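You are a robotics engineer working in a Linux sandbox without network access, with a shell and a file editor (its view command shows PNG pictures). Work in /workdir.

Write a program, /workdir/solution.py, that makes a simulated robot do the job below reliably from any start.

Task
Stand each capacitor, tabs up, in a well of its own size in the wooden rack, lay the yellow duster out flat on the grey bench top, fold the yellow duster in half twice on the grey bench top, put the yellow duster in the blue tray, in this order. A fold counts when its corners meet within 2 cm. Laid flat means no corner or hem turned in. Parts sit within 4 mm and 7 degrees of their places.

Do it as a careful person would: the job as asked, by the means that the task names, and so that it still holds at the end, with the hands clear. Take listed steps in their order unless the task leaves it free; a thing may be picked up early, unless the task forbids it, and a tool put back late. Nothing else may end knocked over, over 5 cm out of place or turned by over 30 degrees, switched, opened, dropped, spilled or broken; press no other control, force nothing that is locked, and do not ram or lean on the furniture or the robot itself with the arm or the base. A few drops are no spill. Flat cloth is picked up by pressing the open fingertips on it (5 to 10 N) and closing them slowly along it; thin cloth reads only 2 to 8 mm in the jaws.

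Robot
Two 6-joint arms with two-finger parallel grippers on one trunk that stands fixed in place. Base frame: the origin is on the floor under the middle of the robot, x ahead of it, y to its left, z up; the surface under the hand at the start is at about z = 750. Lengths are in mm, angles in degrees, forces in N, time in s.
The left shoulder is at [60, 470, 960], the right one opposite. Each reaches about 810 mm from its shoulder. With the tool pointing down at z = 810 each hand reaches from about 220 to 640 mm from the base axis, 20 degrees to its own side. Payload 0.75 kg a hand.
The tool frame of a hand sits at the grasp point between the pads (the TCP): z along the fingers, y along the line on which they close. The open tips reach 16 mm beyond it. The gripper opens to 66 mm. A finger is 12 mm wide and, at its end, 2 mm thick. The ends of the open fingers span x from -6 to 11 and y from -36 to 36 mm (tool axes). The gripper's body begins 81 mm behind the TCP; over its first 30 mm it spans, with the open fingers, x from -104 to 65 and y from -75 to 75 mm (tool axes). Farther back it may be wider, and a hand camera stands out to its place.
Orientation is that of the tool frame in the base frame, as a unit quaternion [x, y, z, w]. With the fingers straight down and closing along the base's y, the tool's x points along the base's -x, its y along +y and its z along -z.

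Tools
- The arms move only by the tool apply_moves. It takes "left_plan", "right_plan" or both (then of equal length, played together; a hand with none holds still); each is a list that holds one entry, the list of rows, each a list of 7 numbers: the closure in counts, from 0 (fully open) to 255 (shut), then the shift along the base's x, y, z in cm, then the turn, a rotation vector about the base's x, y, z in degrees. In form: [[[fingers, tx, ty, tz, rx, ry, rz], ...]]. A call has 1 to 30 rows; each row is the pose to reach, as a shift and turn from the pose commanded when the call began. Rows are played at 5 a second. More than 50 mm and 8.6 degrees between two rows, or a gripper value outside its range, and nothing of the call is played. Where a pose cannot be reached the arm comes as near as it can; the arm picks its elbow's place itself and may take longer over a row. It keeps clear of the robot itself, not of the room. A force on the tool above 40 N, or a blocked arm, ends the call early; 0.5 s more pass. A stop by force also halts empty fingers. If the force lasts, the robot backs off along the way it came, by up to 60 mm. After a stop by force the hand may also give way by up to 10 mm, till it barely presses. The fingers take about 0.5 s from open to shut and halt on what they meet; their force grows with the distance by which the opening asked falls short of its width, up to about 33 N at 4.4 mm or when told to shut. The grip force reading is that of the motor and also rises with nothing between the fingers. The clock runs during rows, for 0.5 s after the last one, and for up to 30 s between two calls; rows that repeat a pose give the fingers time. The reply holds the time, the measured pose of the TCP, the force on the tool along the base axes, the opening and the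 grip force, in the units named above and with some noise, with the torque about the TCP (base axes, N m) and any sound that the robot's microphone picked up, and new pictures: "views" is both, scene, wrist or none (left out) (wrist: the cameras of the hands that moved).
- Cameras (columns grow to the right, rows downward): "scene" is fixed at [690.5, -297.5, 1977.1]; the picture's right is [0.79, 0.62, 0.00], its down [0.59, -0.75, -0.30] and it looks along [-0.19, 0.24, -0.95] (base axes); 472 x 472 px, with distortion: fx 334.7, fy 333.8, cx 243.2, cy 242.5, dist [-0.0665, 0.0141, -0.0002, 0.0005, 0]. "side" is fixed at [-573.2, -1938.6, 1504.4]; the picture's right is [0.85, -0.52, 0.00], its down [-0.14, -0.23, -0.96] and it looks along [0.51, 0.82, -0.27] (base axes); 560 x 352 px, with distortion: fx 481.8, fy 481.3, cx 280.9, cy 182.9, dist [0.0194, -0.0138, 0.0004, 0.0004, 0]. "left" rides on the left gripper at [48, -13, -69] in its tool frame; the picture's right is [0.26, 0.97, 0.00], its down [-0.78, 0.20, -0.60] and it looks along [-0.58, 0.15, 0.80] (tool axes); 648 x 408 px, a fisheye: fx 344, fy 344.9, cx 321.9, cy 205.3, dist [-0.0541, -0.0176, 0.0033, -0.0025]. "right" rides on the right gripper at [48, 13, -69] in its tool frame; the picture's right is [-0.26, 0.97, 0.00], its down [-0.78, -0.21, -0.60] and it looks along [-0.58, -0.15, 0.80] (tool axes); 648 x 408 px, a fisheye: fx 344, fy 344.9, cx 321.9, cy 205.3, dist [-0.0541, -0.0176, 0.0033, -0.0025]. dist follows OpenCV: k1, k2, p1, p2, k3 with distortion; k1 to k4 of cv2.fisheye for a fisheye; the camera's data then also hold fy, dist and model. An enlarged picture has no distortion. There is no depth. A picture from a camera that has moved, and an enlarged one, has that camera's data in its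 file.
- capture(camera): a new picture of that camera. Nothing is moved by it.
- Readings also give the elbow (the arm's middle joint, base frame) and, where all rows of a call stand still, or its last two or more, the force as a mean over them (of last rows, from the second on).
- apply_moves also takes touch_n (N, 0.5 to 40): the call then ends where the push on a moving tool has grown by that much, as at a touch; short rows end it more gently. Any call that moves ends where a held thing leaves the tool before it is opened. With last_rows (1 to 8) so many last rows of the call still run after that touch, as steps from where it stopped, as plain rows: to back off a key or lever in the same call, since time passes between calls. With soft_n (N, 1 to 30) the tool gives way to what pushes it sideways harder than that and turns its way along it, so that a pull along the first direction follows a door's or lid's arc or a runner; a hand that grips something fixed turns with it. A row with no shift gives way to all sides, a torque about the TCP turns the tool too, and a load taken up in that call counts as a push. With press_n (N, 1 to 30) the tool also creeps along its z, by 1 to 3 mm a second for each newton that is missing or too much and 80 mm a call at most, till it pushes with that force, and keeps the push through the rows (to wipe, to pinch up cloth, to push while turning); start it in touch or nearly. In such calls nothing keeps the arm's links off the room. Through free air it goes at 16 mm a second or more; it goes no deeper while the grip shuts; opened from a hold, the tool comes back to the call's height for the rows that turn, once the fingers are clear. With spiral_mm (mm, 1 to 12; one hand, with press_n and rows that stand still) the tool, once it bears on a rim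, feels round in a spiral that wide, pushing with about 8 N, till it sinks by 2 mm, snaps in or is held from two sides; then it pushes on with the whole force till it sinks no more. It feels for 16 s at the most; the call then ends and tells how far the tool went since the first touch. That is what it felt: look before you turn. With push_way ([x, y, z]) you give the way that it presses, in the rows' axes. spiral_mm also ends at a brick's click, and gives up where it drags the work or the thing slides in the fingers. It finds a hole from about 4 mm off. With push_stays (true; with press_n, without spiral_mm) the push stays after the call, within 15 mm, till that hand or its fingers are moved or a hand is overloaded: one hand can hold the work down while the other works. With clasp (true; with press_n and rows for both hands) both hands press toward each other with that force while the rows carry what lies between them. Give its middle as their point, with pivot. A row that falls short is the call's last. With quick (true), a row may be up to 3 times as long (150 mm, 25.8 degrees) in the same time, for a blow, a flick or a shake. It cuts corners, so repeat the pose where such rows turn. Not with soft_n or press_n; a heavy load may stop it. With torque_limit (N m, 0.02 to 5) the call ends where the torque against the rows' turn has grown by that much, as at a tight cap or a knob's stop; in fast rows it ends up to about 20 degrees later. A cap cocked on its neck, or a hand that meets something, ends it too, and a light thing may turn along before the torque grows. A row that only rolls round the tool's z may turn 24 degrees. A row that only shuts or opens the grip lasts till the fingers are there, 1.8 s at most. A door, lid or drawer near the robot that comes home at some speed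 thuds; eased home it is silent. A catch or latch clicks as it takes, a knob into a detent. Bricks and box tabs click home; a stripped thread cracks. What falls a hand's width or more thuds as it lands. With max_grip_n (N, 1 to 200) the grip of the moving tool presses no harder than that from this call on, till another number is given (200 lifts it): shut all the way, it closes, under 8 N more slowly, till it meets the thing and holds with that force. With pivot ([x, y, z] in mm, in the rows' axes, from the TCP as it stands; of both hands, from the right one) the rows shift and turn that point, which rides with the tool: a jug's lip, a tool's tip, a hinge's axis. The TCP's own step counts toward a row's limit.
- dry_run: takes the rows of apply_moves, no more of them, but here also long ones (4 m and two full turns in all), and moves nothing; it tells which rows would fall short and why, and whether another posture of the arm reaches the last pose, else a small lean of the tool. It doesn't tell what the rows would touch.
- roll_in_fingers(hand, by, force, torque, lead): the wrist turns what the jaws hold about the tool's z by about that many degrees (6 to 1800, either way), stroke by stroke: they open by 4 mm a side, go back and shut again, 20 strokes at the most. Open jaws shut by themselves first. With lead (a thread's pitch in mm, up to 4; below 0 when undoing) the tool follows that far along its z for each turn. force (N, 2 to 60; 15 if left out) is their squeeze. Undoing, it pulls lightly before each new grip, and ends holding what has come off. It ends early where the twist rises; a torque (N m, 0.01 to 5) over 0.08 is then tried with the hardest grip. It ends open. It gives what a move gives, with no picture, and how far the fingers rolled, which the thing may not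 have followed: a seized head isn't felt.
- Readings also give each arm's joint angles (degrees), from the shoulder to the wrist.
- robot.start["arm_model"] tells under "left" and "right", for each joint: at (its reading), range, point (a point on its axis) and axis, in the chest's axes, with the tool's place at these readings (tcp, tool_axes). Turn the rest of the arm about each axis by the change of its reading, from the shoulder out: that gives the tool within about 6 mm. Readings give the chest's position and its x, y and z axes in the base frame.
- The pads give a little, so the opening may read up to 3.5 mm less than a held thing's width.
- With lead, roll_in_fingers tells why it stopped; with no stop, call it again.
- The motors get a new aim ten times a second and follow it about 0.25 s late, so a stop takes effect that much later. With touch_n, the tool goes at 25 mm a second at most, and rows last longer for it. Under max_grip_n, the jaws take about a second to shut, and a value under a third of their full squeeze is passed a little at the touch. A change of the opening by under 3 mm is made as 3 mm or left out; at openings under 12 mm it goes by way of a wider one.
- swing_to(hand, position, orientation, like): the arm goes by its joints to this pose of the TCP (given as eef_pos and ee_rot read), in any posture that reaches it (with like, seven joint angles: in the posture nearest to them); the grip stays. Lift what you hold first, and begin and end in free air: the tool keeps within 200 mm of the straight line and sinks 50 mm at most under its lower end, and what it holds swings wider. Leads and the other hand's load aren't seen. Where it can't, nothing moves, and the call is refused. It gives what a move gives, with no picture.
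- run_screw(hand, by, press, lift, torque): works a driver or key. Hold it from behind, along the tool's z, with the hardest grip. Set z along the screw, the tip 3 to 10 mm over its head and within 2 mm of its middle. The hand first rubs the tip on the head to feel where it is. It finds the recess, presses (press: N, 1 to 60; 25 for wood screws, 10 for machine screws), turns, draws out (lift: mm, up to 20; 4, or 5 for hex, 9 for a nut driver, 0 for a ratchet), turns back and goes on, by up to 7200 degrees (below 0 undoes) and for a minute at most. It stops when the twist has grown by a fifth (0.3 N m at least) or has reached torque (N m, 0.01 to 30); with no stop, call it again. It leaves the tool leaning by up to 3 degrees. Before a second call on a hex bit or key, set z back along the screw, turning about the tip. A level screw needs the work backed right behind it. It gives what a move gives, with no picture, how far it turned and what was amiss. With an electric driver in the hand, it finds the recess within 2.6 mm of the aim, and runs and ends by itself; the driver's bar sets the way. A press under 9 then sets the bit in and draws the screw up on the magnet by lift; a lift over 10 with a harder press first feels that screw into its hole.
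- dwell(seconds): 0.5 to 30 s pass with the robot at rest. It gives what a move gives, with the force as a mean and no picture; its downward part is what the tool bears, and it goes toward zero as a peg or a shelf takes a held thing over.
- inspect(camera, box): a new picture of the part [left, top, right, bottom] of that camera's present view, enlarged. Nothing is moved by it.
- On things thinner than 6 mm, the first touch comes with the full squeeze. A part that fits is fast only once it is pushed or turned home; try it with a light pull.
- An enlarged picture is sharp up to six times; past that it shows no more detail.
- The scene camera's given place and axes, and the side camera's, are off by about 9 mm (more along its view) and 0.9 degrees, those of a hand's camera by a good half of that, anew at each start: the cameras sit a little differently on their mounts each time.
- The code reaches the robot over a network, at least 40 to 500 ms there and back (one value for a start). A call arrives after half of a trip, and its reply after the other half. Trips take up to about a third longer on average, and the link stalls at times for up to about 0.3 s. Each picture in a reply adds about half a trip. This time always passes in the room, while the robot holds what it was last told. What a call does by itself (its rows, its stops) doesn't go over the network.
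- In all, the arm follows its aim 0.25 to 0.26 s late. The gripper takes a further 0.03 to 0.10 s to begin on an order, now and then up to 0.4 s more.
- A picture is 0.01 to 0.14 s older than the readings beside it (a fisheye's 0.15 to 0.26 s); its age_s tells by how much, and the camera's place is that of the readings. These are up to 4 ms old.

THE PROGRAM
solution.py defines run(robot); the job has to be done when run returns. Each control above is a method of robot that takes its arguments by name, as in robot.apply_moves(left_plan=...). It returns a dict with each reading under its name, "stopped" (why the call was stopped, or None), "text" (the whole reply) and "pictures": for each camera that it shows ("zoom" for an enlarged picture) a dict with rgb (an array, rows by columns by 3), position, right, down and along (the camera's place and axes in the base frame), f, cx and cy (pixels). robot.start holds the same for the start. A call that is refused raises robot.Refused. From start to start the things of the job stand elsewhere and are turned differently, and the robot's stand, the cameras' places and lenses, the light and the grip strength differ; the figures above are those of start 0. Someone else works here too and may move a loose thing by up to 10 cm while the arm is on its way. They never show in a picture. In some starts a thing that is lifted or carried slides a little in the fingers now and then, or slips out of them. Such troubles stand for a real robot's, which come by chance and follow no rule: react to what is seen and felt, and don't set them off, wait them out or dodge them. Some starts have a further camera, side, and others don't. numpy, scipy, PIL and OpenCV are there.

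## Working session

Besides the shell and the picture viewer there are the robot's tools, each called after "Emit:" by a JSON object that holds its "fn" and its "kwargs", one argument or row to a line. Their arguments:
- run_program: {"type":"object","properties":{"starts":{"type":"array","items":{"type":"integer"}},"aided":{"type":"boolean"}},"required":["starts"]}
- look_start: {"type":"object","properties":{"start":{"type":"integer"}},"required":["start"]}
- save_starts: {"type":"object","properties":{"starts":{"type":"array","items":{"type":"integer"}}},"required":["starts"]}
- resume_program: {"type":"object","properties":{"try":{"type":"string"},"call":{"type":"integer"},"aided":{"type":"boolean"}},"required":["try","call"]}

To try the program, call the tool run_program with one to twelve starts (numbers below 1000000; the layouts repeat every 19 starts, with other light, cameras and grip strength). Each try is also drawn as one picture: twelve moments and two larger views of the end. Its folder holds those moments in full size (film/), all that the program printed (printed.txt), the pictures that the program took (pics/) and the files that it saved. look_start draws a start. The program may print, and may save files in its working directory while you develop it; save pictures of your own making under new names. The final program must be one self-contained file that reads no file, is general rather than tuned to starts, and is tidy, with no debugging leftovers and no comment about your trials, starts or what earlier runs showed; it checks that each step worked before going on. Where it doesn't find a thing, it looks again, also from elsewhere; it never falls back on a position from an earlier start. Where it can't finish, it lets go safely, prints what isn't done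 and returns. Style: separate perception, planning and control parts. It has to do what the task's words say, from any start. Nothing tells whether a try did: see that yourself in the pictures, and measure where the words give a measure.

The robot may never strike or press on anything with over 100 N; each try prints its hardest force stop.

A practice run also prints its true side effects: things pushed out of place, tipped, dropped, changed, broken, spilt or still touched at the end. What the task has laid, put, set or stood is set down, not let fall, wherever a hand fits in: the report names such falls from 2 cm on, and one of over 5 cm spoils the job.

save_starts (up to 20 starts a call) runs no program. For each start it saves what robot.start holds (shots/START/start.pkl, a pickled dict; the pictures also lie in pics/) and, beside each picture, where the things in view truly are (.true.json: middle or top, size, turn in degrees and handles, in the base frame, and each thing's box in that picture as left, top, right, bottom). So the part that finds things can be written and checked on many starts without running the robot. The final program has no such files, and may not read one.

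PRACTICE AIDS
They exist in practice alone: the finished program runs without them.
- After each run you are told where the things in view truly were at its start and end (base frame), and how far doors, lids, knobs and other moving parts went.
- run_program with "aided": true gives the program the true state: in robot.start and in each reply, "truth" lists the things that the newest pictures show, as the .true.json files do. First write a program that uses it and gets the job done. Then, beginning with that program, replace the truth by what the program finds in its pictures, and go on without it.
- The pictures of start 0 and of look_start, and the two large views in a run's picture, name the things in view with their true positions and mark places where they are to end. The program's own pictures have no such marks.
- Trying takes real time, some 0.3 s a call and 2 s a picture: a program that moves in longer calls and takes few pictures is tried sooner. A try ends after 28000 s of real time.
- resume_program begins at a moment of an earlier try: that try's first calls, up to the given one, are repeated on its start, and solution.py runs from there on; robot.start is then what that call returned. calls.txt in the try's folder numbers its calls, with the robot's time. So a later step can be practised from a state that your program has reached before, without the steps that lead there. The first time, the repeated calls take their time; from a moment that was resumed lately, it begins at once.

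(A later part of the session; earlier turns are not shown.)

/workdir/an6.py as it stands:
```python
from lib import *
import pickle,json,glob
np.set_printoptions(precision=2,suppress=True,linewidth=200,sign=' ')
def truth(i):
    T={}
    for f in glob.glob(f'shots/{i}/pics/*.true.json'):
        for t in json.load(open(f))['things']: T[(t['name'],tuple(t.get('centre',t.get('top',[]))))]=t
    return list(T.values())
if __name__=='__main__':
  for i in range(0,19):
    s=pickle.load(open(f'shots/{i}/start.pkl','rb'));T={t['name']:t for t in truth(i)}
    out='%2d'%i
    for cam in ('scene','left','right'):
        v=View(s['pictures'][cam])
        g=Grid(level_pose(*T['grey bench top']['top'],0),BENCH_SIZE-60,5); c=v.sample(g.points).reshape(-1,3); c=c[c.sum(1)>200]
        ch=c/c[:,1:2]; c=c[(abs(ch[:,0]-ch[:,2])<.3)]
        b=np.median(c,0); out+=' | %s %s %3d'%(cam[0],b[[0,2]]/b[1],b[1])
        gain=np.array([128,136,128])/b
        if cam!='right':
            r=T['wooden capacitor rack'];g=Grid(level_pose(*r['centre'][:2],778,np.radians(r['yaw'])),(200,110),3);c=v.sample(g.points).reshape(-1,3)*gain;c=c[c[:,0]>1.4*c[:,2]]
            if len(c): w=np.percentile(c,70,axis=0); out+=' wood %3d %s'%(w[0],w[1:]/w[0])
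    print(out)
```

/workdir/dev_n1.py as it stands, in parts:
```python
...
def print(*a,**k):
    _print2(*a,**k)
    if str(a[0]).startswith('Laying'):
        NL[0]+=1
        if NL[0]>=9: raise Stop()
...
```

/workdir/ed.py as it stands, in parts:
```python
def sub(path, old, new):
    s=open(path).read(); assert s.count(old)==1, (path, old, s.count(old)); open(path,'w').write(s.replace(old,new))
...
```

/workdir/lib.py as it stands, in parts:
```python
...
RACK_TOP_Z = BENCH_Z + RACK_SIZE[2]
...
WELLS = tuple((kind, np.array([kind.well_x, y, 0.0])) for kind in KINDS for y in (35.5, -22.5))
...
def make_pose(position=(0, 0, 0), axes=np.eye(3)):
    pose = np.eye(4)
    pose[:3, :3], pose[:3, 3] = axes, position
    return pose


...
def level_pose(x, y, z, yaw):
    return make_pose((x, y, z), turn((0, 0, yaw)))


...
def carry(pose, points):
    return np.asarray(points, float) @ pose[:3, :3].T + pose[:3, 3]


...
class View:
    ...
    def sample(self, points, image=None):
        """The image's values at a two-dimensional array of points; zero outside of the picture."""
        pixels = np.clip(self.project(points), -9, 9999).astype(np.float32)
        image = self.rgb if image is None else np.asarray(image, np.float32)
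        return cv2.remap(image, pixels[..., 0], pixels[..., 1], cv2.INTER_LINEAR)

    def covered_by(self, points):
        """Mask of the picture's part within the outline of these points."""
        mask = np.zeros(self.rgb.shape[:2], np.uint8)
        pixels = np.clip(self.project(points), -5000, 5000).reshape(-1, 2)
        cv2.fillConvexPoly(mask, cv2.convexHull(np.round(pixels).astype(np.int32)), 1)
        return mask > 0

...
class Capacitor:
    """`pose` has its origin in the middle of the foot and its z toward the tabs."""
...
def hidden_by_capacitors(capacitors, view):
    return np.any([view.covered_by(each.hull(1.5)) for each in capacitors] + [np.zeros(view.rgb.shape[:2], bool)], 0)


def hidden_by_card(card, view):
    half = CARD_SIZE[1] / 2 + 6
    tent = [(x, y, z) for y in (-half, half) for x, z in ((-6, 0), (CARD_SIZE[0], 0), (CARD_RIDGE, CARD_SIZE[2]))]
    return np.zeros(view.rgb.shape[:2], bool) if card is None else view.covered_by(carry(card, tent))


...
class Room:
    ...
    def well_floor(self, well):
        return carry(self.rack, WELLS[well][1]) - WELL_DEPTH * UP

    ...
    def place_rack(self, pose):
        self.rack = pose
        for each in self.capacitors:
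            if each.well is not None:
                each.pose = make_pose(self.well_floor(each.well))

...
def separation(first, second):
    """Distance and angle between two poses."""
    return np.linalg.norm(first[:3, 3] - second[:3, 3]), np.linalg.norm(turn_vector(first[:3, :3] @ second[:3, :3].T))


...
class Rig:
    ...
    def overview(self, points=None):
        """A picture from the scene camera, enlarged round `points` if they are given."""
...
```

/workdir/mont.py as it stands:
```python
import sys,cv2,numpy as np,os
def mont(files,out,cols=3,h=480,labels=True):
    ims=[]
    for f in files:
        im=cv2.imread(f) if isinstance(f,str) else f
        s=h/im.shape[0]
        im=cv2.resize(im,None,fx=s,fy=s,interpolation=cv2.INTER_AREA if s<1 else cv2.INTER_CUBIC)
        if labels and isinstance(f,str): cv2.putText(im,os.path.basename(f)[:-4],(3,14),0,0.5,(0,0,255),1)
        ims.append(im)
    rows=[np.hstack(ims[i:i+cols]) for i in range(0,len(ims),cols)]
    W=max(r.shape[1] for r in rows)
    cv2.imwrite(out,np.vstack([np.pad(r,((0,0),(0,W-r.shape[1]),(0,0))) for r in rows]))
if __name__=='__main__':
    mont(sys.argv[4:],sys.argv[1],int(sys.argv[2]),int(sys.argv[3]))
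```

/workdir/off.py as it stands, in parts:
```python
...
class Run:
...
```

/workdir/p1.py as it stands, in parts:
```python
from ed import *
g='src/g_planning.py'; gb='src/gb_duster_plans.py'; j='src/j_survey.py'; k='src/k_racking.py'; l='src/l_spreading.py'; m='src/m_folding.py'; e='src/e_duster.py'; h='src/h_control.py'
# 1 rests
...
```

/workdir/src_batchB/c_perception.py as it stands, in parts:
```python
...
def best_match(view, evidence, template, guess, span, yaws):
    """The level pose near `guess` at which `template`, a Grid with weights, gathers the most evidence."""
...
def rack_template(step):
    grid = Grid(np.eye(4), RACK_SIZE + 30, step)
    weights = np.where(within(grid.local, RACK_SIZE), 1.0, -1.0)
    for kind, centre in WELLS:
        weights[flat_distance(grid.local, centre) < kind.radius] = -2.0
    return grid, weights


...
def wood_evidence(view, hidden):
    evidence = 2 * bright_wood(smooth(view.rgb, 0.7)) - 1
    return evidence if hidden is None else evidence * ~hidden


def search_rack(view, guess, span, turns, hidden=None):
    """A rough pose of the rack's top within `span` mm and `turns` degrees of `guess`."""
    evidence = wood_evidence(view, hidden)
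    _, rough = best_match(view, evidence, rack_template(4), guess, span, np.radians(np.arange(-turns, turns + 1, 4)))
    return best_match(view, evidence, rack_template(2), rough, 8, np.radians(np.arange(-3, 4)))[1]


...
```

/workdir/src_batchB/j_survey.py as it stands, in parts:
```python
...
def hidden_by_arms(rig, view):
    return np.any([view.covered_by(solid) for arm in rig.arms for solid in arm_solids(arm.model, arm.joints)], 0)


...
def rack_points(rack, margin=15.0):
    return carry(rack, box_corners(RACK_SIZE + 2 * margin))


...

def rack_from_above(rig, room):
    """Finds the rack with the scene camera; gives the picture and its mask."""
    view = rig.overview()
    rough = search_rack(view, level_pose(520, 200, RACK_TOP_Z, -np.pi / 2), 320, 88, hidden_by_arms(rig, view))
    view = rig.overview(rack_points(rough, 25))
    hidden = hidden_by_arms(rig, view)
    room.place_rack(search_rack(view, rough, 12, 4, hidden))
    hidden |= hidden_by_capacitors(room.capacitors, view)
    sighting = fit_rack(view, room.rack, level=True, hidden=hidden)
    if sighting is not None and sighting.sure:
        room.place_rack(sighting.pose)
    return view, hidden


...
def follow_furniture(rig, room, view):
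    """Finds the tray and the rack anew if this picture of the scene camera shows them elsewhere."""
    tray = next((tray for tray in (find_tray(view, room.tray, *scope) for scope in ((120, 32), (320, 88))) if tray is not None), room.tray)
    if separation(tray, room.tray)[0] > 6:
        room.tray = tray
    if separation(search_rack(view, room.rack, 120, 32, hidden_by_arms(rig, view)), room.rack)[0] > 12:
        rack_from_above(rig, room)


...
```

```bash
cd /workdir; cat src/gb_duster_plans.py
```

```text
# ======================================================================================================
# Planning: handling the duster
# ======================================================================================================

PLEAT_OPENING, PLEAT_TAIL, PLEAT_DEPTH = 44.0, 10.0, 13.0   # of a pinch at a corner: its width, and its distance from the edges
EDGE_SPAN = DUSTER_SIZE[1] - 2 * (PLEAT_TAIL + PLEAT_OPENING) + 6   # between two such pinches on a short edge
OVER_TRAY_Z = BENCH_Z + TRAY_SIZE[2] + 45    # a corner that is held this high does not catch on the tray


def tip_pose(point, axes):
    return make_pose(np.asarray(point, float) - axes @ TIP, axes)


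def tilted_axes(yaw, lean, tilt):
    """Axes of a hand whose fingers are swung to its left by `tilt` degrees."""
    return turn(np.radians(tilt) * heading(np.radians(yaw))) @ tool_axes(yaw, lean)


def degrees_of(vector):
    return float(np.degrees(bearing(vector)))


def hands_gap(first, second, opening=20.0):
    """How near two hands come to each other."""
    points = hand_points(opening)
    return cKDTree(carry(first, points)).query(carry(second, points))[0].min()


def within_reach(model, point, axes):
    """The pose with the fingertips at `point` that is tilted outward from these axes as little as the arm needs, or None."""
    outward = unit(at_height(point - model.chain.shoulder, 0.0))
    for tilt in np.radians(np.arange(0, 76, 3)):
        pose = tip_pose(point, turn(tilt * np.cross(outward, UP)) @ axes)
        if ease_of(model, pose) > 8:
            return pose
    return None


def carrying_pose(room, arm, point, yaw, lean, tilt=0.0):
    """A pose with the fingertips at `point` or, if something is in the way there, above it."""
    axes = tilted_axes(yaw, lean, tilt)
    for rise in np.arange(0.0, 160.0, 4.0):
        pose = within_reach(arm.model, point + rise * UP, axes)
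        if pose is not None and room.clearance(pose, 10.0) > 5:
            return pose
    raise Trouble(f'the {arm.side} hand does not get to {np.round(point)}')


def finely(stops, spacing=45.0):
    """Rows of numbers that begin with a point, with more put in so that the points are `spacing` apart at most."""
    stops = np.array(stops, float)
    rows = [stops[:1]]
    for first, second in zip(stops, stops[1:]):
        rows.append(np.linspace(first, second, int(np.linalg.norm((second - first)[..., :3], axis=-1).max() / spacing) + 2)[1:])
    return np.concatenate(rows)


def single_route(room, arm, stops):
    """Poses through stops of x, y, z of the fingertips, yaw, lean and perhaps tilt."""
    return [carrying_pose(room, arm, stop[:3], *stop[3:]) for stop in finely(stops)]


def pair_routes(room, arms, stops):
    """Routes for two hands through stops that each hold x, y, z, yaw, lean and perhaps tilt for both; the hands lean apart as needed."""
    routes = {arm: [] for arm in arms}
    for stop in finely(stops):
        across = np.cross(UP, unit(at_height(stop[1, :3] - stop[0, :3], 0.0)))
        for spread in np.radians(np.arange(0, 41, 4)):
            poses = [carrying_pose(room, arm, each[:3], *each[3:]) for arm, each in zip(arms, stop)]
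            poses = [within_reach(arm.model, carry(pose, TIP), turn(way * spread * across) @ pose[:3, :3])
                     for arm, pose, way in zip(arms, poses, (-1, 1))]
            if all(pose is not None for pose in poses) and hands_gap(*poses) > 16:
                break
        else:
            raise Trouble('the hands would meet')
        for arm, pose in zip(arms, poses):
            routes[arm].append(pose)
    return routes


def abreast(x, y, z, lean, yaw=0.0):
    """A stop for the left and the right hand that hold a short edge across `yaw`."""
    left = EDGE_SPAN / 2 * heading(np.radians(yaw + 90))
    return [np.r_[(x, y, z) + way * left, yaw - 12 * way, lean] for way in (1, -1)]


def joint_route(arm, start, end, count=10):
    """Poses from one near the present pose to another, along which the joints turn evenly."""
    joints = [arm.model.joints_for(start, arm.joints), arm.model.joints_for(end)]
    if joints[0] is None or joints[1] is None:
        raise Trouble(f'the {arm.side} arm does not reach {np.round(end[:3, 3])}')
    return [arm.model.tool(each) for each in np.linspace(*joints, count + 1)[1:]]


@dataclass(eq=False)
class Touch:
    """How a hand comes down on the duster; its fingers close across `yaw`, and it slides by `slide` while it presses."""
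    arm: object
    point: np.ndarray
    yaw: float
    lean: float = 0.0
    opening: float = PLEAT_OPENING
    slide: np.ndarray = field(default_factory=lambda: np.zeros(3))
    level: float = CLOTH_Z
    tilt: float = 0.0

    @property
    def way(self):
        return heading(np.radians(self.yaw))

    @property
    def left(self):
        return np.cross(UP, self.way)

    def pose(self, height=0.0, share=0.0):
        axes = tilted_axes(self.yaw, self.lean, self.tilt)
        lower_edge = TIP + (5 * np.clip(self.lean / 10, -1, 1), 0, 0)
        return make_pose(at_height(self.point + share * self.slide, self.level + height) - axes @ lower_edge, axes)

    def shift(self, drift):
        """Moves the place a little; the hand leans out more if the arm needs that."""
        self.point = self.point + drift
        leans = (lean for lean in self.lean + np.arange(0.0, 13.0, 3.0)
                 if all(ease_of(self.arm.model, replace(self, lean=lean).pose(15, share)) > 2 for share in (0, 1)))
        self.lean = next(leans, self.lean)

    def hover(self):
        pose = self.pose(20) @ make_pose((0, 0, -40))
        return within_reach(self.arm.model, carry(pose, TIP), pose[:3, :3])

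    def possible(self, room, ease):
        return (all(ease_of(self.arm.model, self.pose(15, share)) > ease for share in (0, 1))
                and all(room.clearance(self.pose(0, share), self.opening) > 3 for share in (0, 0.7))
                and self.hover() is not None and room.clearance(self.hover(), self.opening) > 3)


def fitted(room, touch, play=0.0, least=-40.0):
    """The possible touch that is most like this one in its lean and, within `play` degrees, in its yaw; or None."""
    if room.in_tray(touch.point):
        room, touch = room.with_open_tray(), replace(touch, level=CLOTH_Z + TRAY_FLOOR_Z - BENCH_Z)
    ways = itertools.product(np.arange(-play, play + 1, 8.0), np.arange(-84.0, 85.0, 3.0), (9.0, 3.0))
    for yaw, lean, ease in sorted(ways, key=lambda way: abs(way[0]) + abs(way[1]) - 2 * way[2]):
        changed = replace(touch, yaw=touch.yaw + yaw, lean=touch.lean + lean)
        if least <= changed.lean < 45 and changed.possible(room, ease):
            return changed
    return None


def corner_touch(arm, point, along, inward):
    """A pinch at the corner `point` that closes `along` one edge, with the hand facing out over that edge."""
    middle = point + along * (PLEAT_TAIL + PLEAT_OPENING / 2) + inward * PLEAT_DEPTH
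    return Touch(arm, middle, degrees_of(-inward), 20.0)


def square_to(along, toward):
    """The level direction at right angles to `along` that points to the side of `toward`."""
    across = np.cross(UP, along)
    return across * np.sign(across @ toward)


def outward_touch(room, arms, corner, side):
    """A pinch at a corner that closes along one of its sides and faces out over it, by the hand of that end; or None."""
    along = corner.sides[side]
    inward = square_to(along, corner.inward)
    arm = arms[0] if np.cross(along, inward)[2] < 0 else arms[1]
    return fitted(room, corner_touch(arm, corner.point, along, inward), 24, least=-10.0)


def any_touch(room, arms, point, opening, yaws=()):
    """A pinch at a point by whichever hand gets there best, with one of these yaws if any are given; or None."""
    touches = []
    for arm in arms:
        natural = degrees_of(point - arm.model.chain.shoulder)
        for yaw in yaws or natural + np.array([0, 40, -40, 90, -90]):
            touch = fitted(room, Touch(arm, point, yaw, 5.0, opening))
            if touch is not None:
                touches.append((abs(touch.lean) + 0.15 * abs(np.degrees(wrapped(np.radians(yaw - natural)))), touch))
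    return min(touches, key=lambda each: each[0], default=(0, None))[1]


def lane(room):
    """The near end and the middle line of the strip between the tray and the rack on which the duster is handled."""
    right = carry(room.tray, box_corners(TRAY_SIZE))[:, 1].max()
    left = carry(room.rack, box_corners(RACK_SIZE))[:, 1].min()
    near = max(room.front + 4, STAND_FRONT + 76)
    leeway = max(0.0, (left - right - DUSTER_SIZE[1]) / 2 - 18)
    return near, np.clip(30.0, (right + left) / 2 - leeway, (right + left) / 2 + leeway)


LOWEST_LEVEL_Z = 925.0                       # a level hand at this height has its camera above the capacitors
SWINGING_Z = 1345.0                          # a duster that swings from this height passes over everything
HANGING_YAWS = (70.0, 32.0, 78.0, 45.0)      # of the hand that holds the duster up, in degrees inward
ANCHOR_YAW = 10.0                            # in degrees outward: a hand that holds on like this leaves room for the other one
LEVEL_YAWS = (95.0, 122.0, 66.0)             # of the hand that takes its lowest corner


def hanging_pose(room, arm, yaw):
    """Where a hand holds the duster high enough for the other one to take its lowest corner."""
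    return tip_pose((395.0, lane(room)[1] + 25 * (arm.sign - 0.6), 1380.0), tool_axes(-yaw * arm.sign, 85))


def level_hand(arm, point, distance=0.0, yaw=LEVEL_YAWS[0]):
    """A hand that points across the bench from its own side, at a point so far ahead of its TCP."""
    return make_pose(at_height(point, max(point[2], LOWEST_LEVEL_Z)), tool_axes(-yaw * arm.sign, 88)) @ make_pose((0, 0, -distance))


def workable(room, arm, *poses):
    return all(ease_of(arm.model, pose) > 4 and room.clearance(pose) > 4 for pose in poses)


def side_views(room, arm, point):
    """Poses from which a level hand sees `point` from different sides."""
    poses = []
    for yaw in sorted(LEVEL_YAWS):
        ways = itertools.product(np.linspace(yaw, LEVEL_YAWS[0], 6), (175, 150))
        poses += [next((pose for pose in (level_hand(arm, point, far, way) for way, far in ways) if workable(room, arm, pose)), None)]
    poses = [pose for pose in poses if pose is not None]
    if len(poses) < 2:
        raise Trouble(f'the {arm.side} hand cannot look round the hanging duster')
    return poses


def lowest_grip(room, arm, silhouettes, tip):
    """The width, the place and the yaw of the narrowest way in which a level hand can grip the duster's lowest tip; or None."""
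    middle, grips = place_above_tip(silhouettes, tip, max(tip[2] + 19, LOWEST_LEVEL_Z)), []
    for silhouette in silhouettes:
        ends = silhouette.section(middle)
        point = middle + (np.ptp(ends) < 58) * ends.mean() * silhouette.left
        for yaw in np.linspace(abs(degrees_of(middle - silhouette.origin)), LEVEL_YAWS[0], 5):
            if workable(room, arm, level_hand(arm, point, 100, yaw), level_hand(arm, point, -5, yaw)):
                grips.append((np.ptp(ends), point, yaw))
                break
    return min(grips, key=lambda grip: max(grip[0], 28.0) + 0.1 * abs(grip[2] - LEVEL_YAWS[0]), default=None)


def first_touch(room, arms, footprint):
    """How to take up a duster that lies anyhow: at a corner if one shows, else at an outlying part."""
    for corner in footprint.corners():
        along = corner.sides[np.argmax(np.abs(corner.sides[:, 1]))]
        wish = corner_touch(None, corner.point, along, square_to(along, corner.inward))
        touch = any_touch(room, arms, wish.point + 4 * corner.inward, 40.0, (wish.yaw, wish.yaw - 180))
        if corner.likeness > 0.25 and touch is not None:
            return touch
    points = footprint.points[::97]
    inner = points[footprint.value(footprint.depth(), points) > 14]
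    reach = flat_distance(inner, footprint.points.mean(0)) - np.maximum(0.0, inner[:, 0] - 480)
    for point in inner[np.argsort(-reach)][::4]:
        touch = any_touch(room, arms, point, 54.0)
        if touch is not None:
            return touch
    raise Trouble('the duster is out of reach')


def apex_touch(room, arms, footprint, holders, keeper):
    """With the duster laid out from its diagonal: a pinch at a tip that a short edge joins to a holder's corner; or None.

    The tip of the triangle that lies on top comes first; the keeper's tip is of no use unless it is that one.
    """
    tips = []
    for arm, corner, side in itertools.product(holders, footprint.corners(), (0, 1)):
        way, short, long = at_height(arm.tip - corner.point, 0.0), corner.sides[side], corner.sides[1 - side]
        if corner.likeness > 0.4 and 170 < np.linalg.norm(way) < 275 and unit(way) @ short > 0.93:
            touch = outward_touch(room, arms, corner, side)
            on_top = footprint.follows(corner.point + 55 * short + 150 * long, long)
            if touch is not None and touch.arm is not arm and (arm is not keeper or on_top > 0.6):
                tips.append(((arm is keeper) + on_top, touch))
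    return max(tips, key=lambda tip: tip[0], default=(0, None))[1]


def far_corner_touch(room, arms, point, along, inward):
    """A pinch at a far corner that closes along the far edge, by the hand of that side; or None."""
    arm = arms[int(along[1] > 0)]
    return fitted(room, replace(corner_touch(arm, point, along, inward), yaw=degrees_of(-inward) - 12 * arm.sign, lean=32.0,
                                slide=along * PLEAT_OPENING / 2), 24)


def far_corner_touches(room, arms, footprint):
    """If the duster lies lengthwise: pinches at both its far corners, or at one, or at none, as far as these lie flat."""
    corners = [corner for corner in footprint.corners() if corner.true and footprint.frame()[1][0] > 0.8 * DUSTER_SIZE[0]]
    for left, right in itertools.permutations(corners, 2):
        along = unit(right.point - left.point)
        inward = np.cross(along, UP)
        if (-45 < flat_distance(left.point, right.point) - DUSTER_SIZE[1] < 12 and inward[0] < -0.6 and along[1] < 0
                and min(left.inward @ unit(inward + along), right.inward @ unit(inward - along)) > 0.9):
            touches = [far_corner_touch(room, arms, corner.point, way, inward) for corner, way in ((left, along), (right, -along))]
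            if all(touches) and hands_gap(*(touch.pose(0, 1) for touch in touches)) > 12:
                return touches
    for corner in corners if footprint.area > 0.75 * DUSTER_SIZE.prod() else ():
        along = corner.sides[np.argmax(np.abs(corner.sides[:, 1]))]
        inward = square_to(along, corner.inward)
        if inward[0] < -0.9 and corner.point[0] > footprint.points[:, 0].max() - 60:
            if touch := far_corner_touch(room, arms, corner.point, along, inward):
                return [touch]
    return []


def pair_fitted(room, choices, play):
    """The first of several choices of two touches that both hands can make at once."""
    for choice in choices:
        touches = [fitted(room, touch, play) for touch in choice]
        if all(touches) and min(hands_gap(*(touch.pose(0, share) for touch in touches)) for share in (0, 1)) > 12:
            return touches
    raise Trouble('the hands do not get to their places on the duster')


def far_edge_touches(room, arms):
    """Where the pleats on a short edge are set down and opened, as far out as the duster's length needs."""
    near, middle = lane(room)
    return pair_fitted(room, ([Touch(arm, np.array([near + x, middle + arm.sign * (EDGE_SPAN / 2 - 3), CLOTH_Z]), -12.0 * arm.sign, 36.0,
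                                     slide=np.array([4, arm.sign * 0.75 * PLEAT_OPENING, 0])) for arm in arms]
                              for x in range(384, 280, -6)), 24)


def overhang(room, footprint):
    """How far the duster reaches out over the bench's near edge."""
    return room.front - np.percentile(footprint.points[:, 0], 0.3)


def smoothing_touches(room, arms, footprint):
    """Strokes near the far corners of the open duster that draw it smooth, and wholly onto the bench."""
    far, aside = np.percentile(footprint.points[:, 0], 99), np.median(footprint.points[:, 1])
    shift = np.array([np.clip(overhang(room, footprint) + 16, 16, 70), np.clip(lane(room)[1] - aside, -30, 30), 0])
    return pair_fitted(room, ([Touch(arm, np.array([far - back, aside + arm.sign * (DUSTER_SIZE[1] / 2 - inset), CLOTH_Z]),
                                     -24.0 * arm.sign, 28.0, 40.0, shift + (0, 12 * arm.sign, 0)) for arm in arms]
                              for back in (30, 50, 75, 100) for inset in (32, 52)), 24)


def first_fold_touches(room, arms, footprint):
    """Pinches at the middles of the long edges; wider ones would take up more of one half than of the other."""
    right, left = footprint.halving_points(footprint.frame()[0][:3, 0], (13, 13))
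    yaw = degrees_of(left - right)
    return pair_fitted(room, ([Touch(arms[0], left, yaw - 180, 12.0, 38.0), Touch(arms[1], right, yaw, lean, 38.0)]
                              for lean in (12.0, 24.0)), 0)


def second_fold_touches(room, arms, footprint, openings=(64.0, 64.0), tilts=(0.0, 0.0)):
    """Touches at the ends of the line that halves the folded duster: at its crease, and at its open edge."""
    far, near = footprint.halving_points(footprint.frame()[0][:3, 1], (17, 12))
    far = far - 4 * RIGHTWARD                # the left hand can't tilt at this end, so its lower half lands short
    yaw = degrees_of(far - near)
    return pair_fitted(room, ([Touch(arm, point, yaw, lean, opening, tilt=tilt)
                               for arm, point, lean, opening, tilt in zip(arms, (far, near), (3.0, near_lean), openings, tilts)]
                              for near_lean in (22.0, 26.0, 30.0, 34.0)), 0)


def ridge_touches(room, arms, footprint):
    """Grips on the ends of the ridge, tilted to leave more to the right half, which goes round the outside of a bend as it is laid."""
    return second_fold_touches(room, arms, footprint, (44.0, 54.0), (-22.0, -10.0))


def stretching_touches(room, arms, footprint):
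    """Strokes that draw the halved duster's sides apart, so that a ridge between them sinks."""
    pose, size = footprint.frame()
    aside = (DUSTER_SIZE[1] - footprint.near_width()) / 2 + 10
    return pair_fitted(room, ([Touch(arm, carry(pose, (ahead, arm.sign * (size[1] / 2 - 30), 0)), degrees_of(-arm.sign * pose[:3, 1]), 24.0,
                                     64.0, arm.sign * aside * pose[:3, 1]) for arm in arms] for ahead in (-25, -45)), 24)


def moved_to(room, touch, point):
    moved = fitted(room, replace(touch, point=point))
    if moved is None:
        raise Trouble('the duster lies out of reach')
    return moved


def crease_routes(room, touches, travel, path, slack=0.0):
    """Routes for the hands that hold a crease which is to be laid down in the direction `travel`.

    A stop of the path has x, y and z of the crease's middle, how far each hand's fingers are tilted back, and the share
    of their lean that the hands keep.
    """
    between = carry(touches[0].pose(), TIP) - carry(touches[1].pose(), TIP)
    along = square_to(travel, between)
    half, swing = (np.linalg.norm(between) - slack) / 2 * along, np.degrees(wrapped(bearing(along) - bearing(between)))
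    backs = [-np.sign(heading(np.radians(touch.yaw + 90)) @ travel) for touch in touches]
    stops = [[np.r_[stop[:3] + way * half, touch.yaw + swing, touch.lean * stop[5], back * tilt]
              for touch, way, back, tilt in zip(touches, (1, -1), backs, stop[3:5])] for stop in np.array(path, float)]
    return pair_routes(room, [touch.arm for touch in touches], stops)


FIRST_HANG_X = 258.0
# Ahead of the place where the halves hang: x, z, and the tilt of the fingers. The hems touch down at a low angle.
FIRST_LAY = ((0, 951, 35), (22, 940, 58), (50, 921, 58), (80, 894, 58), (175, 800, 35), (207, 770, 22), (215, 765, 20))
# To the left of the lane's middle: y, z, the tilts of both hands, and the share of their lean.
SECOND_LAY = ((125, 910, 0, 30, 1), (135, 907, 5, 42, 0.45), (138, 905, 10, 55, 0), (130, 895, 10, 58, 0), (95, 876, 10, 58, 0),
              (60, 842, 5, 58, 0), (10, 800, 0, 55, 0), (-22, 774, 0, 50, 0), (-30, 768, 0, 48, 0), (-41, 767, 0, 34, 0),
              (-61, 766, 0, 22, 0), (-95, 767, 0, 8, 0))


def first_fold_routes(room, touches):
    """The routes that lift the duster till its halves hang together, and those that lay them down away from the robot."""
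    x, y = (touches[0].point[0] + touches[1].point[0]) / 2, lane(room)[1]
    rise = ((x, 790, 0), (x - 10, 860, 0), (x - 60, 950, 0), (FIRST_HANG_X, FIRST_LAY[0][1], 0))
    lay = np.array(FIRST_LAY) + (FIRST_HANG_X, 0, 0)
    for last_lean in (1.0, 0.5, 0.0, -0.5):  # a hand that leans less finds room beside the rack
        routes = [crease_routes(room, touches, AHEAD, [(x, y, z, tilt, tilt, np.interp(z, (800, 890), (last_lean, 1)))
                                                       for x, z, tilt in path]) for path in (rise, lay)]
        if all(carry(route[-1], TIP)[2] < lay[-1, 1] + 6 for route in routes[1].values()):
            break
    return routes


def second_fold_routes(room, touches):
    """The same for the halved duster, which is laid down toward the tray."""
    x, y, _ = (touches[0].point + touches[1].point) / 2
    lay = [(x, lane(room)[1] + aside, *rest) for aside, *rest in SECOND_LAY]
    rise = [(x, y, 790, 0, 0, 1), (x, y + 5, 830, 0, 5, 1), (x, y + 30, 915, 0, 15, 1), *lay[:3]]
    return [crease_routes(room, touches, RIGHTWARD, path, slack=3.0) for path in (rise, lay[2:])]


def crease_touch(room, arm, footprint):
    """A grip astride the middle of the folded duster's right edge, tilted so that the outer finger slides on the bench."""
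    pose, _ = footprint.frame()
    point = footprint.chord(pose[:3, 3], pose[:3, 1])[0]
    return moved_to(room, Touch(arm, point, degrees_of(pose[:3, 0]), 5.0, 28.0, tilt=12.0), point)


def tray_route(room, touch):
    """The way on which the folded duster is drawn by its right edge over the tray's rim."""
    turned = wrapped(yaw_of(room.tray), np.pi / 2)
    half = np.abs(carry(level_pose(0, 0, 0, yaw_of(room.tray) - turned), TRAY_SIZE / 2))[1]
    tray = level_pose(*room.tray[:2, 3], 0.0, turned)
    way = np.array([(-10, half + 25, 815), (0, half - 25, 815), (0, 30, 790), (0, -60, 766)])
    way = way[min(3, np.sum(way[:, 1] > carry(inverse(tray), touch.point)[1] - 20)):]
    stops = [np.r_[at_height(touch.point, touch.level + 37) + (10, -20, 0), touch.yaw, touch.lean, 20]]
    return single_route(room.with_open_tray(), touch.arm, stops + [np.r_[carry(tray, stop), np.degrees(turned), 5, 25] for stop in way])
```

```bash
cd /workdir; cp -r src src_batchC; grep -n "search_rack\|rack_template\|follow_furniture\|rack_from_above" src/*.py; cat > e130.py <<'E'
from ed import *
sub('src/c_perception.py','''def search_rack(view, guess, span, turns, hidden=None):
    """A rough pose of the rack's top within `span` mm and `turns` degrees of `guess`."""
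    evidence = wood_evidence(view, hidden)
    _, rough = best_match(view, evidence, rack_template(4), guess, span, np.radians(np.arange(-turns, turns + 1, 4)))
    return best_match(view, evidence, rack_template(2), rough, 8, np.radians(np.arange(-3, 4)))[1]
''','''def search_rack(view, guess, span, turns, hidden, bare):
    """A rough pose of the rack's top within `span` mm and `turns` degrees of `guess`.

    `bare` tells which points of the rack's own frame are not covered by what stands in it.
    """
    evidence = wood_evidence(view, hidden)
    coarse, fine = ((grid, weights * bare(grid.local)) for grid, weights in map(rack_template, (4, 2)))
    _, rough = best_match(view, evidence, coarse, guess, span, np.radians(np.arange(-turns, turns + 1, 4)))
    return best_match(view, evidence, fine, rough, 8, np.radians(np.arange(-3, 4)))[1]
''')
sub('src/j_survey.py','''def rack_from_above(rig, room):
    """Finds the rack with the scene camera; gives the picture and its mask."""
    view = rig.overview()
    rough = search_rack(view, level_pose(520, 200, RACK_TOP_Z, -np.pi / 2), 320, 88, hidden_by_arms(rig, view))
    view = rig.overview(rack_points(rough, 25))
    hidden = hidden_by_arms(rig, view)
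    room.place_rack(search_rack(view, rough, 12, 4, hidden))
    hidden |= hidden_by_capacitors(room.capacitors, view)
''','''def rack_near(rig, room, view, guess, span, turns):
    """Searches a picture of the scene camera for the rack with the capacitors that it holds; the one drawn on the card is left out."""
    seated = [each for each in room.capacitors if each.well is not None]

    def bare(points):
        return view.sample(carry(room.rack, points), hidden_by_capacitors(seated, view)) < 0.5 if seated else 1.0

    return search_rack(view, guess, span, turns, hidden_by_arms(rig, view) | hidden_by_card(room.card, view), bare)


def rack_from_above(rig, room):
    """Finds the rack with the scene camera; gives the picture and its mask."""
    room.place_rack(rack_near(rig, room, rig.overview(), level_pose(520, 200, RACK_TOP_Z, -np.pi / 2), 320, 88))
    view = rig.overview(rack_points(room.rack, 25))
    room.place_rack(rack_near(rig, room, view, room.rack, 12, 4))
    hidden = hidden_by_arms(rig, view) | hidden_by_capacitors(room.capacitors, view)
''')
sub('src/j_survey.py','separation(search_rack(view, room.rack, 120, 32, hidden_by_arms(rig, view)), room.rack)[0] > 12','separation(rack_near(rig, room, view, room.rack, 120, 32), room.rack)[0] > 12')
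E
python3 e130.py; python3 build.py lib; ls runs/123_start26 runs/123_start22; cat src/k_racking.py | sed -n 1,220p
```

```text
src/c_perception.py:136:def rack_template(step):
src/c_perception.py:159:def search_rack(view, guess, span, turns, hidden=None):
src/c_perception.py:162:    _, rough = best_match(view, evidence, rack_template(4), guess, span, np.radians(np.arange(-turns, turns + 1, 4)))
src/c_perception.py:163:    return best_match(view, evidence, rack_template(2), rough, 8, np.radians(np.arange(-3, 4)))[1]
src/c_perception.py:171:    grid, (plan, weights) = Grid(np.eye(4), (270, 270), 1.5), rack_template(1)
src/j_survey.py:28:def rack_from_above(rig, room):
src/j_survey.py:31:    rough = search_rack(view, level_pose(520, 200, RACK_TOP_Z, -np.pi / 2), 320, 88, hidden_by_arms(rig, view))
src/j_survey.py:34:    room.place_rack(search_rack(view, rough, 12, 4, hidden))
src/j_survey.py:47:        view, hidden = rack_from_above(rig, room)
src/j_survey.py:54:def follow_furniture(rig, room, view):
src/j_survey.py:59:    if separation(search_rack(view, room.rack, 120, 32, hidden_by_arms(rig, view)), room.rack)[0] > 12:
src/j_survey.py:60:        rack_from_above(rig, room)
src/j_survey.py:103:    rack_from_above(rig, room)
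src/k_racking.py:41:    follow_furniture(rig, room, rig.overview())
src/k_racking.py:114:            rack_from_above(rig, room)
src/l_spreading.py:65:    follow_furniture(rig, room, view)
runs/123_start22:
01_take_by_short_edge.pkl
02_take_by_short_edge.pkl
03_lay_out_flat.pkl
04_fold_away.pkl
05_fold_rightward.pkl
calls.txt
end.pkl
film
film.png
log.txt
pics
printed.txt
racked.pkl
solution.py
surveyed.pkl
z0402_low.png
z0407_grip_ridge.png
z0423_press_on.png
z0428_pinch_up.png

runs/123_start26:
calls.txt
end.pkl
film
film.png
log.txt
pics
printed.txt
solution.py
surveyed.pkl


# ======================================================================================================
# The job: the capacitors
# ======================================================================================================

TRAVEL_Z = 875.0                             # an empty hand at this height passes over everything that stands


def travel(rig, room, arm, pose):
    """Takes an empty hand to a pose, over the things on the bench."""
    rig.go(arm, *route_over(room, arm.pose, pose, hand_points(FULL_OPENING), floor=TRAVEL_Z))


def track_rack(room, view, hidden):
    """Corrects the rack's pose from a picture; tells whether that shows it about where it was."""
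    sighting = fit_rack(view, room.rack, level=True, hidden=hidden | hidden_by_capacitors(room.capacitors, view))
    if sighting is None or not sighting.sure:
        return False
    change = pose_change(inverse(room.rack) @ sighting.pose)[[0, 1, 5]]
    x, y, yaw = np.linalg.solve(sighting.information + np.diag([4.0, 4.0, 20.0]), sighting.information @ change)
    room.place_rack(room.rack @ level_pose(x, y, 0, np.radians(yaw)))
    return True


def scene_tiles(rig, room):
    """Enlarged pictures of the bench's left half from the scene camera, with their masks."""
    views = [rig.overview(circle(185, 16)[0] + (room.front + ahead, room.wall - back, BENCH_Z + 40))
             for ahead, back in itertools.product((110, 350), (150, 390))]
    return [(view, hidden_by_arms(rig, view)) for view in views]


def scout(rig, room, turn_number):
    """Looks for the rack and all capacitors anew; each turn looks from somewhat other places."""
    arm, pictures = rig.left, []
    arm.closure = 0.0
    for pose in scouting_poses(room, arm.model, 35 * min(turn_number, 1) * heading(2.4 * turn_number)):
        travel(rig, room, arm, pose)
        pictures.append(hand_view(rig, arm))
    travel(rig, room, arm, arm.rest)
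    follow_furniture(rig, room, rig.overview())
    room.capacitors = list_capacitors(room, pictures + scene_tiles(rig, room))


def sight_standing(rig, arm, capacitor):
    """Looks at a capacitor from just above it; gives its foot, or None if it isn't there."""
    view, hidden = hand_view(rig, arm)
    found = CapacitorSearch([(view, hidden)]).standing(make_pose(capacitor.foot), (110, 110), (capacitor.kind,), step=1.0)
    near = [each for score, each in found if score > 0.3 and flat_distance(each.foot, capacitor.foot) < 8]
    return fit_standing(view, near[0], hidden) if near else None


def holds(arm, kind):
    return -4.5 < arm.opening - 2 * kind.radius < 2.5 and arm.grip_force > 8


def take_capacitor(rig, room, capacitor, lean, yaw):
    """Grips an upright capacitor; gives the hold."""
    arm, kind = rig.left, capacitor.kind
    held = upright_hold(kind, lean)
    arm.closure = closure_for(2 * kind.radius + GRIP_ROOM)
    travel(rig, room, arm, lifted(hand_for(held, capacitor.foot, yaw), 48))
    foot = sight_standing(rig, arm, capacitor)
    if foot is None:
        raise Trouble(f'the {kind.name} capacitor is not where it was')
    capacitor.pose = make_pose(foot)
    grip = hand_for(held, foot, yaw)
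    rig.go(arm, lifted(grip, 30), grip, speed=80)
    rig.settle(arm, grip, tolerance=2.0, tries=2)
    rig.grip({arm: 0.0}, rows=4)
    if not holds(arm, kind):
        raise Trouble(f'the fingers missed the {kind.name} capacitor')
    arm.friction.expect_new_load()
    view, hidden = hand_view(rig, arm)
    held = shifted(held, (inverse(arm.pose) @ make_pose(foot) - held)[:3, 3] * (1, 0, 1))
    return Hold(kind, held, view.placed(arm.model.seat), hidden)


def carry_capacitor(rig, room, capacitor, hold, foot, yaw):
    """Carries a capacitor till its foot is there, and looks; tells if it has stayed fast, and if the rack is in its place."""
    arm = rig.left
    points = np.vstack([hand_points(arm.opening), Capacitor(hold.kind, hold.pose).hull(4)])
    rig.go(arm, *route_over(room, arm.pose, hand_for(hold.pose, foot, yaw), points, (capacitor,)), speed=120)
    view, hidden = hand_view(rig, arm)
    if not holds(arm, hold.kind):
        raise Trouble(f'the {hold.kind.name} capacitor has slipped out')
    slide = hold.update(view.placed(arm.model.seat))
    capacitor.pose = arm.pose @ hold.pose
    return slide < 2, track_rack(room, view, hidden)


def let_go(rig, capacitor):
    arm = rig.left
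    rig.grip({arm: 2 * capacitor.kind.radius + RELEASE_ROOM}, rows=2)
    arm.friction.expect_new_load()
    rig.go(arm, lifted(arm.pose, 50), speed=100, free=False)


def stand_in_well(rig, room, capacitor, hold, well):
    """Lowers a held capacitor into a well; if it meets the rim, it is lifted and aimed anew."""
    arm, misses, rack_sought = rig.left, 0, False
    for _ in range(12):
        _, yaw = best_yaw(room, arm.model, capacitor, hold.pose, room.well_floor(well), RELEASE_ROOM)
        if yaw is None:
            raise Trouble(f'there is no way into the {hold.kind.name} well')

        def over_rim(height):
            aside = (misses > 1) * 1.5 * heading(2.4 * misses)
            return hand_for(hold.pose, room.well_floor(well) + aside + (WELL_DEPTH + height) * UP, yaw)

        fast, rack_seen = carry_capacitor(rig, room, capacitor, hold, room.well_floor(well) + (WELL_DEPTH + 20) * UP, yaw)
        if not rack_seen and not rack_sought:
            carry_capacitor(rig, room, capacitor, hold, np.array([300.0, room.wall - 200, TRAVEL_Z]), yaw)
            rack_from_above(rig, room)
            rack_sought = True
        elif fast:
            rig.go(arm, over_rim(4), speed=50)
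            rig.settle(arm, over_rim(4), tolerance=1.3, tries=3)
            rig.go(arm, over_rim(-7), speed=20, free=False)
            if (arm.pose @ hold.pose)[2, 3] < RACK_TOP_Z - 3.5:
                rig.go(arm, over_rim(-WELL_DEPTH - 1.5), speed=30, free=False)
                if (arm.pose @ hold.pose)[2, 3] < RACK_TOP_Z - WELL_DEPTH + 5:
                    capacitor.well, capacitor.pose = well, make_pose(room.well_floor(well))
                    return let_go(rig, capacitor)
            rig.go(arm, over_rim(20), speed=50, free=False)
            misses, rack_sought = misses + 1, False
    raise Trouble(f'the {hold.kind.name} capacitor does not go into its well')


def set_capacitor_down(rig, room, capacitor, hold):
    """Stands a held capacitor on the nearest free part of the bench."""
    arm = rig.left
    for foot in free_spots(room, capacitor, arm.position):
        _, yaw = best_yaw(room, arm.model, capacitor, hold.pose, foot, RELEASE_ROOM)
        if yaw is not None:
            carry_capacitor(rig, room, capacitor, hold, foot + 20 * UP, yaw)
            rig.go(arm, hand_for(hold.pose, foot + 6 * UP, yaw), speed=50)
            rig.go(arm, hand_for(hold.pose, foot - 1.5 * UP, yaw), speed=20, free=False)
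            capacitor.pose = make_pose(foot)
            return let_go(rig, capacitor)


def back_off(rig, arm):
    """Takes an empty hand straight up, clear of the things on the bench."""
    rig.grip({arm: min(FULL_OPENING, arm.opening + RELEASE_ROOM)})
    rig.go(arm, lifted(arm.pose, max(0.0, TRAVEL_Z - arm.position[2])), speed=80, free=False)


def move_capacitor(rig, room, capacitor, well, lean, yaw):
    """Takes one capacitor to its well; if that fails, the hand ends empty and clear, and the trouble is passed on."""
    arm, hold = rig.left, None
    try:
        hold = take_capacitor(rig, room, capacitor, lean, yaw)
        stand_in_well(rig, room, capacitor, hold, well)
    except Trouble:
        if hold is not None and holds(arm, hold.kind):
            set_capacitor_down(rig, room, capacitor, hold)
        back_off(rig, arm)
        raise


def shift_capacitor(rig, room, capacitor, grip, route):
    """Takes a capacitor that has fallen over, or stands awkwardly, to a free spot on the bench."""
    arm = rig.left

    def swing(pose):
        rig.go(arm, *(swing_route(room, arm.model, arm.pose, pose) or route_over(room, arm.pose, pose, hand_points(arm.opening))), spin=50)

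    arm.closure = closure_for(2 * capacitor.kind.radius + GRIP_ROOM)
    swing(RESTS['left'][0])
    swing(lifted(grip, 50))
    try:
        rig.go(arm, grip, speed=60, free=False)
        rig.grip({arm: 0.0}, rows=4)
        if not holds(arm, capacitor.kind):
            raise Trouble(f'the fingers missed the {capacitor.kind.name} capacitor')
        rig.go(arm, lifted(grip, WELL_DEPTH + 5), speed=30, free=False)
        rig.go(arm, *route[:-1], lifted(route[-1], 15), speed=120, spin=45, free=False)
        rig.go(arm, route[-1], speed=25, free=False)
        capacitor.well, capacitor.pose = None, route[-1] @ inverse(grip) @ capacitor.pose
        let_go(rig, capacitor)
    finally:
        back_off(rig, arm)
        swing(RESTS['left'][0])


def work_through(rig, room):
    """Seats capacitors till one has to be shifted first; if the hand doesn't get at that one, it shifts those round it."""
    model = rig.left.model
    while room.loose_capacitors():
        transfer = next_transfer(room, model, may_crowd=False)
        stuck = [] if transfer else stuck_capacitors(room, model)
        if shift := next_shift(room, model, stuck):
            return shift_capacitor(rig, room, *shift)
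        if transfer := transfer or next_transfer(room, model, may_crowd=True):
            move_capacitor(rig, room, *transfer)
            continue
        for neighbour in room.neighbours(stuck[0].middle, stuck[0]) if stuck else ():
            if shift := next_shift(room, model, [neighbour]):
                shift_capacitor(rig, room, *shift)
                if next_shift(room, model, stuck[:1]):
                    break
        return


def rack_capacitors(rig, room, views):
    """Stands all capacitors in their wells, and sees that they are there."""
    arm = rig.left
    pictures = [(view, hidden_by_fingers(view, view.pose @ inverse(arm.model.seat), FULL_OPENING)) for view in views]
    room.capacitors = list_capacitors(room, pictures + scene_tiles(rig, room))
    for turn_number in range(16):
        try:
            if len(room.capacitors) == len(WELLS) or turn_number % 2:     # one that isn't seen might be knocked over
                work_through(rig, room)
        except Trouble as trouble:
            print(f'Looking again: {trouble}.')
        scout(rig, room, turn_number)
        if room.all_seated():
            return
    raise Trouble('not all capacitors are in their wells')
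```

```bash
cd /workdir; cat > an109.py <<'E'
from off import *
import os,time
class FR:
    def __init__(s,rig): s.arms=[]
import lib
for run in sys.argv[1:]:
    r=Run(run,'surveyed'); rig,room=r.rig,r.room
    room.capacitors=[Capacitor(k,make_pose(room.well_floor(w)),w) for w,(k,_) in enumerate(WELLS)]
    cs=[c for c,f in sorted(r.bycall.items()) if f.endswith('_scene.png')]
    if run=='123_start26': cs=[210,211]
    else: cs=cs[-6::2]
    for c in cs:
        v=r.view(c)
        hid=hidden_by_arms(rig,v)
        out=[]
        for card,caps in ((0,0),(0,1),(1,1)):
            e=wood_evidence(v,hid|hidden_by_card(room.card if card else None,v))
            g,w=rack_template(4)
            if caps: w=w*(v.sample(carry(room.rack,g.local),hidden_by_capacitors(room.capacitors,v))<0.5)
            s0,p0=best_match(v,e,(g,w),room.rack,8,np.radians([-2,0,2]))
            # best away from the place
            e2=e*~v.covered_by(rack_points(room.rack,10))
            s1,p1=best_match(v,e2,(g,w),level_pose(520,200,RACK_TOP_Z,-np.pi/2),320,np.radians(np.arange(-88,89,8)))
            out.append('%.2f/%.2f'%(s0,s1))
        t=time.time(); p=rack_near(rig,room,v,room.rack,120,32); p2=rack_near(rig,room,v,level_pose(520,200,RACK_TOP_Z,-np.pi/2),320,88)
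        print(run,c,out,np.round(separation(p,room.rack),1),np.round(separation(p2,room.rack),1),'%.1fs'%(time.time()-t),flush=True)
E
(python3 an109.py 123_start26 123_start22 123_start23 123_start25 123_start27 123_start28 > /tmp/a1.txt 2>&1 &  python3 an109.py 123_start30 123_start32 123_start35 123_start38 123_start53 123_start55 > /tmp/a2.txt 2>&1; wait); cat /tmp/a1.txt /tmp/a2.txt
```

```text
123_start26 210 ['0.25/0.26', '0.53/0.47', '0.51/0.47'] [ 36.   0.] [ 35.5   0. ] 0.2s
123_start26 211 ['0.25/0.26', '0.52/0.46', '0.51/0.46'] [ 36.   0.] [ 35.5   0. ] 0.2s
123_start22 415 ['0.37/0.18', '0.50/0.25', '0.50/0.29'] [ 0.  0.] [ 1.3  0. ] 0.2s
123_start22 429 ['0.35/0.18', '0.46/0.25', '0.46/0.29'] [ 2.  0.] [ 2.2  0. ] 0.2s
123_start22 435 ['0.33/0.18', '0.43/0.25', '0.43/0.29'] [ 2.  0.] [ 2.2  0. ] 0.2s
123_start23 432 ['0.35/0.19', '0.50/0.27', '0.50/0.27'] [ 2.8  0. ] [ 2.2  0. ] 0.2s
123_start23 475 ['0.35/0.19', '0.51/0.27', '0.51/0.27'] [ 2.8  0. ] [ 2.2  0. ] 0.2s
123_start23 532 ['0.35/0.19', '0.51/0.27', '0.51/0.27'] [ 2.8  0. ] [ 2.2  0. ] 0.2s
123_start25 483 ['0.34/0.19', '0.48/0.29', '0.48/0.34'] [ 2.  0.] [ 2.4  0. ] 0.2s
123_start25 529 ['0.35/0.19', '0.50/0.29', '0.50/0.34'] [ 2.  0.] [ 2.4  0. ] 0.2s
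123_start25 581 ['0.34/0.19', '0.49/0.29', '0.49/0.34'] [ 2.  0.] [ 2.4  0. ] 0.2s
123_start27 398 ['0.43/0.19', '0.59/0.27', '0.59/0.31'] [ 2.  0.] [ 1.3  0. ] 0.2s
123_start27 412 ['0.39/0.19', '0.51/0.27', '0.51/0.31'] [ 2.  0.] [ 2.9  0. ] 0.2s
123_start27 418 ['0.37/0.19', '0.48/0.27', '0.48/0.31'] [ 2.  0.] [ 2.9  0. ] 0.2s
123_start28 507 ['0.41/0.19', '0.49/0.23', '0.49/0.26'] [ 2.8  0. ] [ 0.5  0. ] 0.2s
123_start28 519 ['0.41/0.19', '0.49/0.23', '0.49/0.26'] [ 2.8  0. ] [ 0.5  0. ] 0.2s
123_start28 560 ['0.41/0.19', '0.49/0.23', '0.49/0.26'] [ 2.8  0. ] [ 0.5  0. ] 0.2s
123_start30 545 ['0.37/0.19', '0.53/0.27', '0.53/0.27'] [ 0.  0.] [ 0.5  0. ] 0.2s
123_start30 562 ['0.36/0.19', '0.52/0.27', '0.52/0.27'] [ 2.  0.] [ 0.5  0. ] 0.2s
123_start30 574 ['0.36/0.19', '0.52/0.27', '0.52/0.27'] [ 0.  0.] [ 0.5  0. ] 0.2s
123_start32 420 ['0.40/0.19', '0.54/0.25', '0.53/0.28'] [ 4.5  0. ] [ 3.4  0. ] 0.2s
123_start32 436 ['0.37/0.19', '0.49/0.25', '0.49/0.28'] [ 4.5  0. ] [ 3.4  0. ] 0.2s
123_start32 442 ['0.36/0.19', '0.47/0.25', '0.47/0.28'] [ 4.5  0. ] [ 3.4  0. ] 0.2s
123_start35 617 ['0.22/0.24', '0.30/0.31', '0.30/0.31'] [ 2.8  0. ] [ 187.4    1.3] 0.2s
123_start35 622 ['0.33/0.19', '0.51/0.26', '0.51/0.29'] [ 2.  0.] [ 2.8  0. ] 0.2s
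123_start35 627 ['0.33/0.19', '0.49/0.26', '0.49/0.29'] [ 2.8  0. ] [ 2.8  0. ] 0.2s
123_start38 360 ['0.49/0.18', '0.53/0.20', '0.53/0.23'] [ 0.  0.] [ 1.  0.] 0.2s
123_start38 374 ['0.44/0.18', '0.45/0.20', '0.45/0.23'] [ 0.  0.] [ 1.  0.] 0.2s
123_start38 380 ['0.42/0.18', '0.42/0.20', '0.42/0.23'] [ 0.  0.] [ 1.  0.] 0.2s
123_start53 490 ['0.45/0.18', '0.60/0.25', '0.60/0.24'] [ 0.  0.] [ 0.9  0. ] 0.2s
123_start53 504 ['0.43/0.18', '0.57/0.25', '0.57/0.24'] [ 0.  0.] [ 0.9  0. ] 0.2s
123_start53 510 ['0.42/0.18', '0.54/0.25', '0.54/0.24'] [ 0.  0.] [ 0.9  0. ] 0.2s
123_start55 497 ['0.32/0.25', '0.43/0.29', '0.43/0.29'] [ 2.8  0. ] [ 2.2  0. ] 0.2s
123_start55 533 ['0.33/0.19', '0.44/0.26', '0.44/0.29'] [ 2.8  0. ] [ 2.2  0. ] 0.2s
123_start55 599 ['0.32/0.19', '0.42/0.26', '0.42/0.29'] [ 2.8  0. ] [ 2.2  0. ] 0.2s
```

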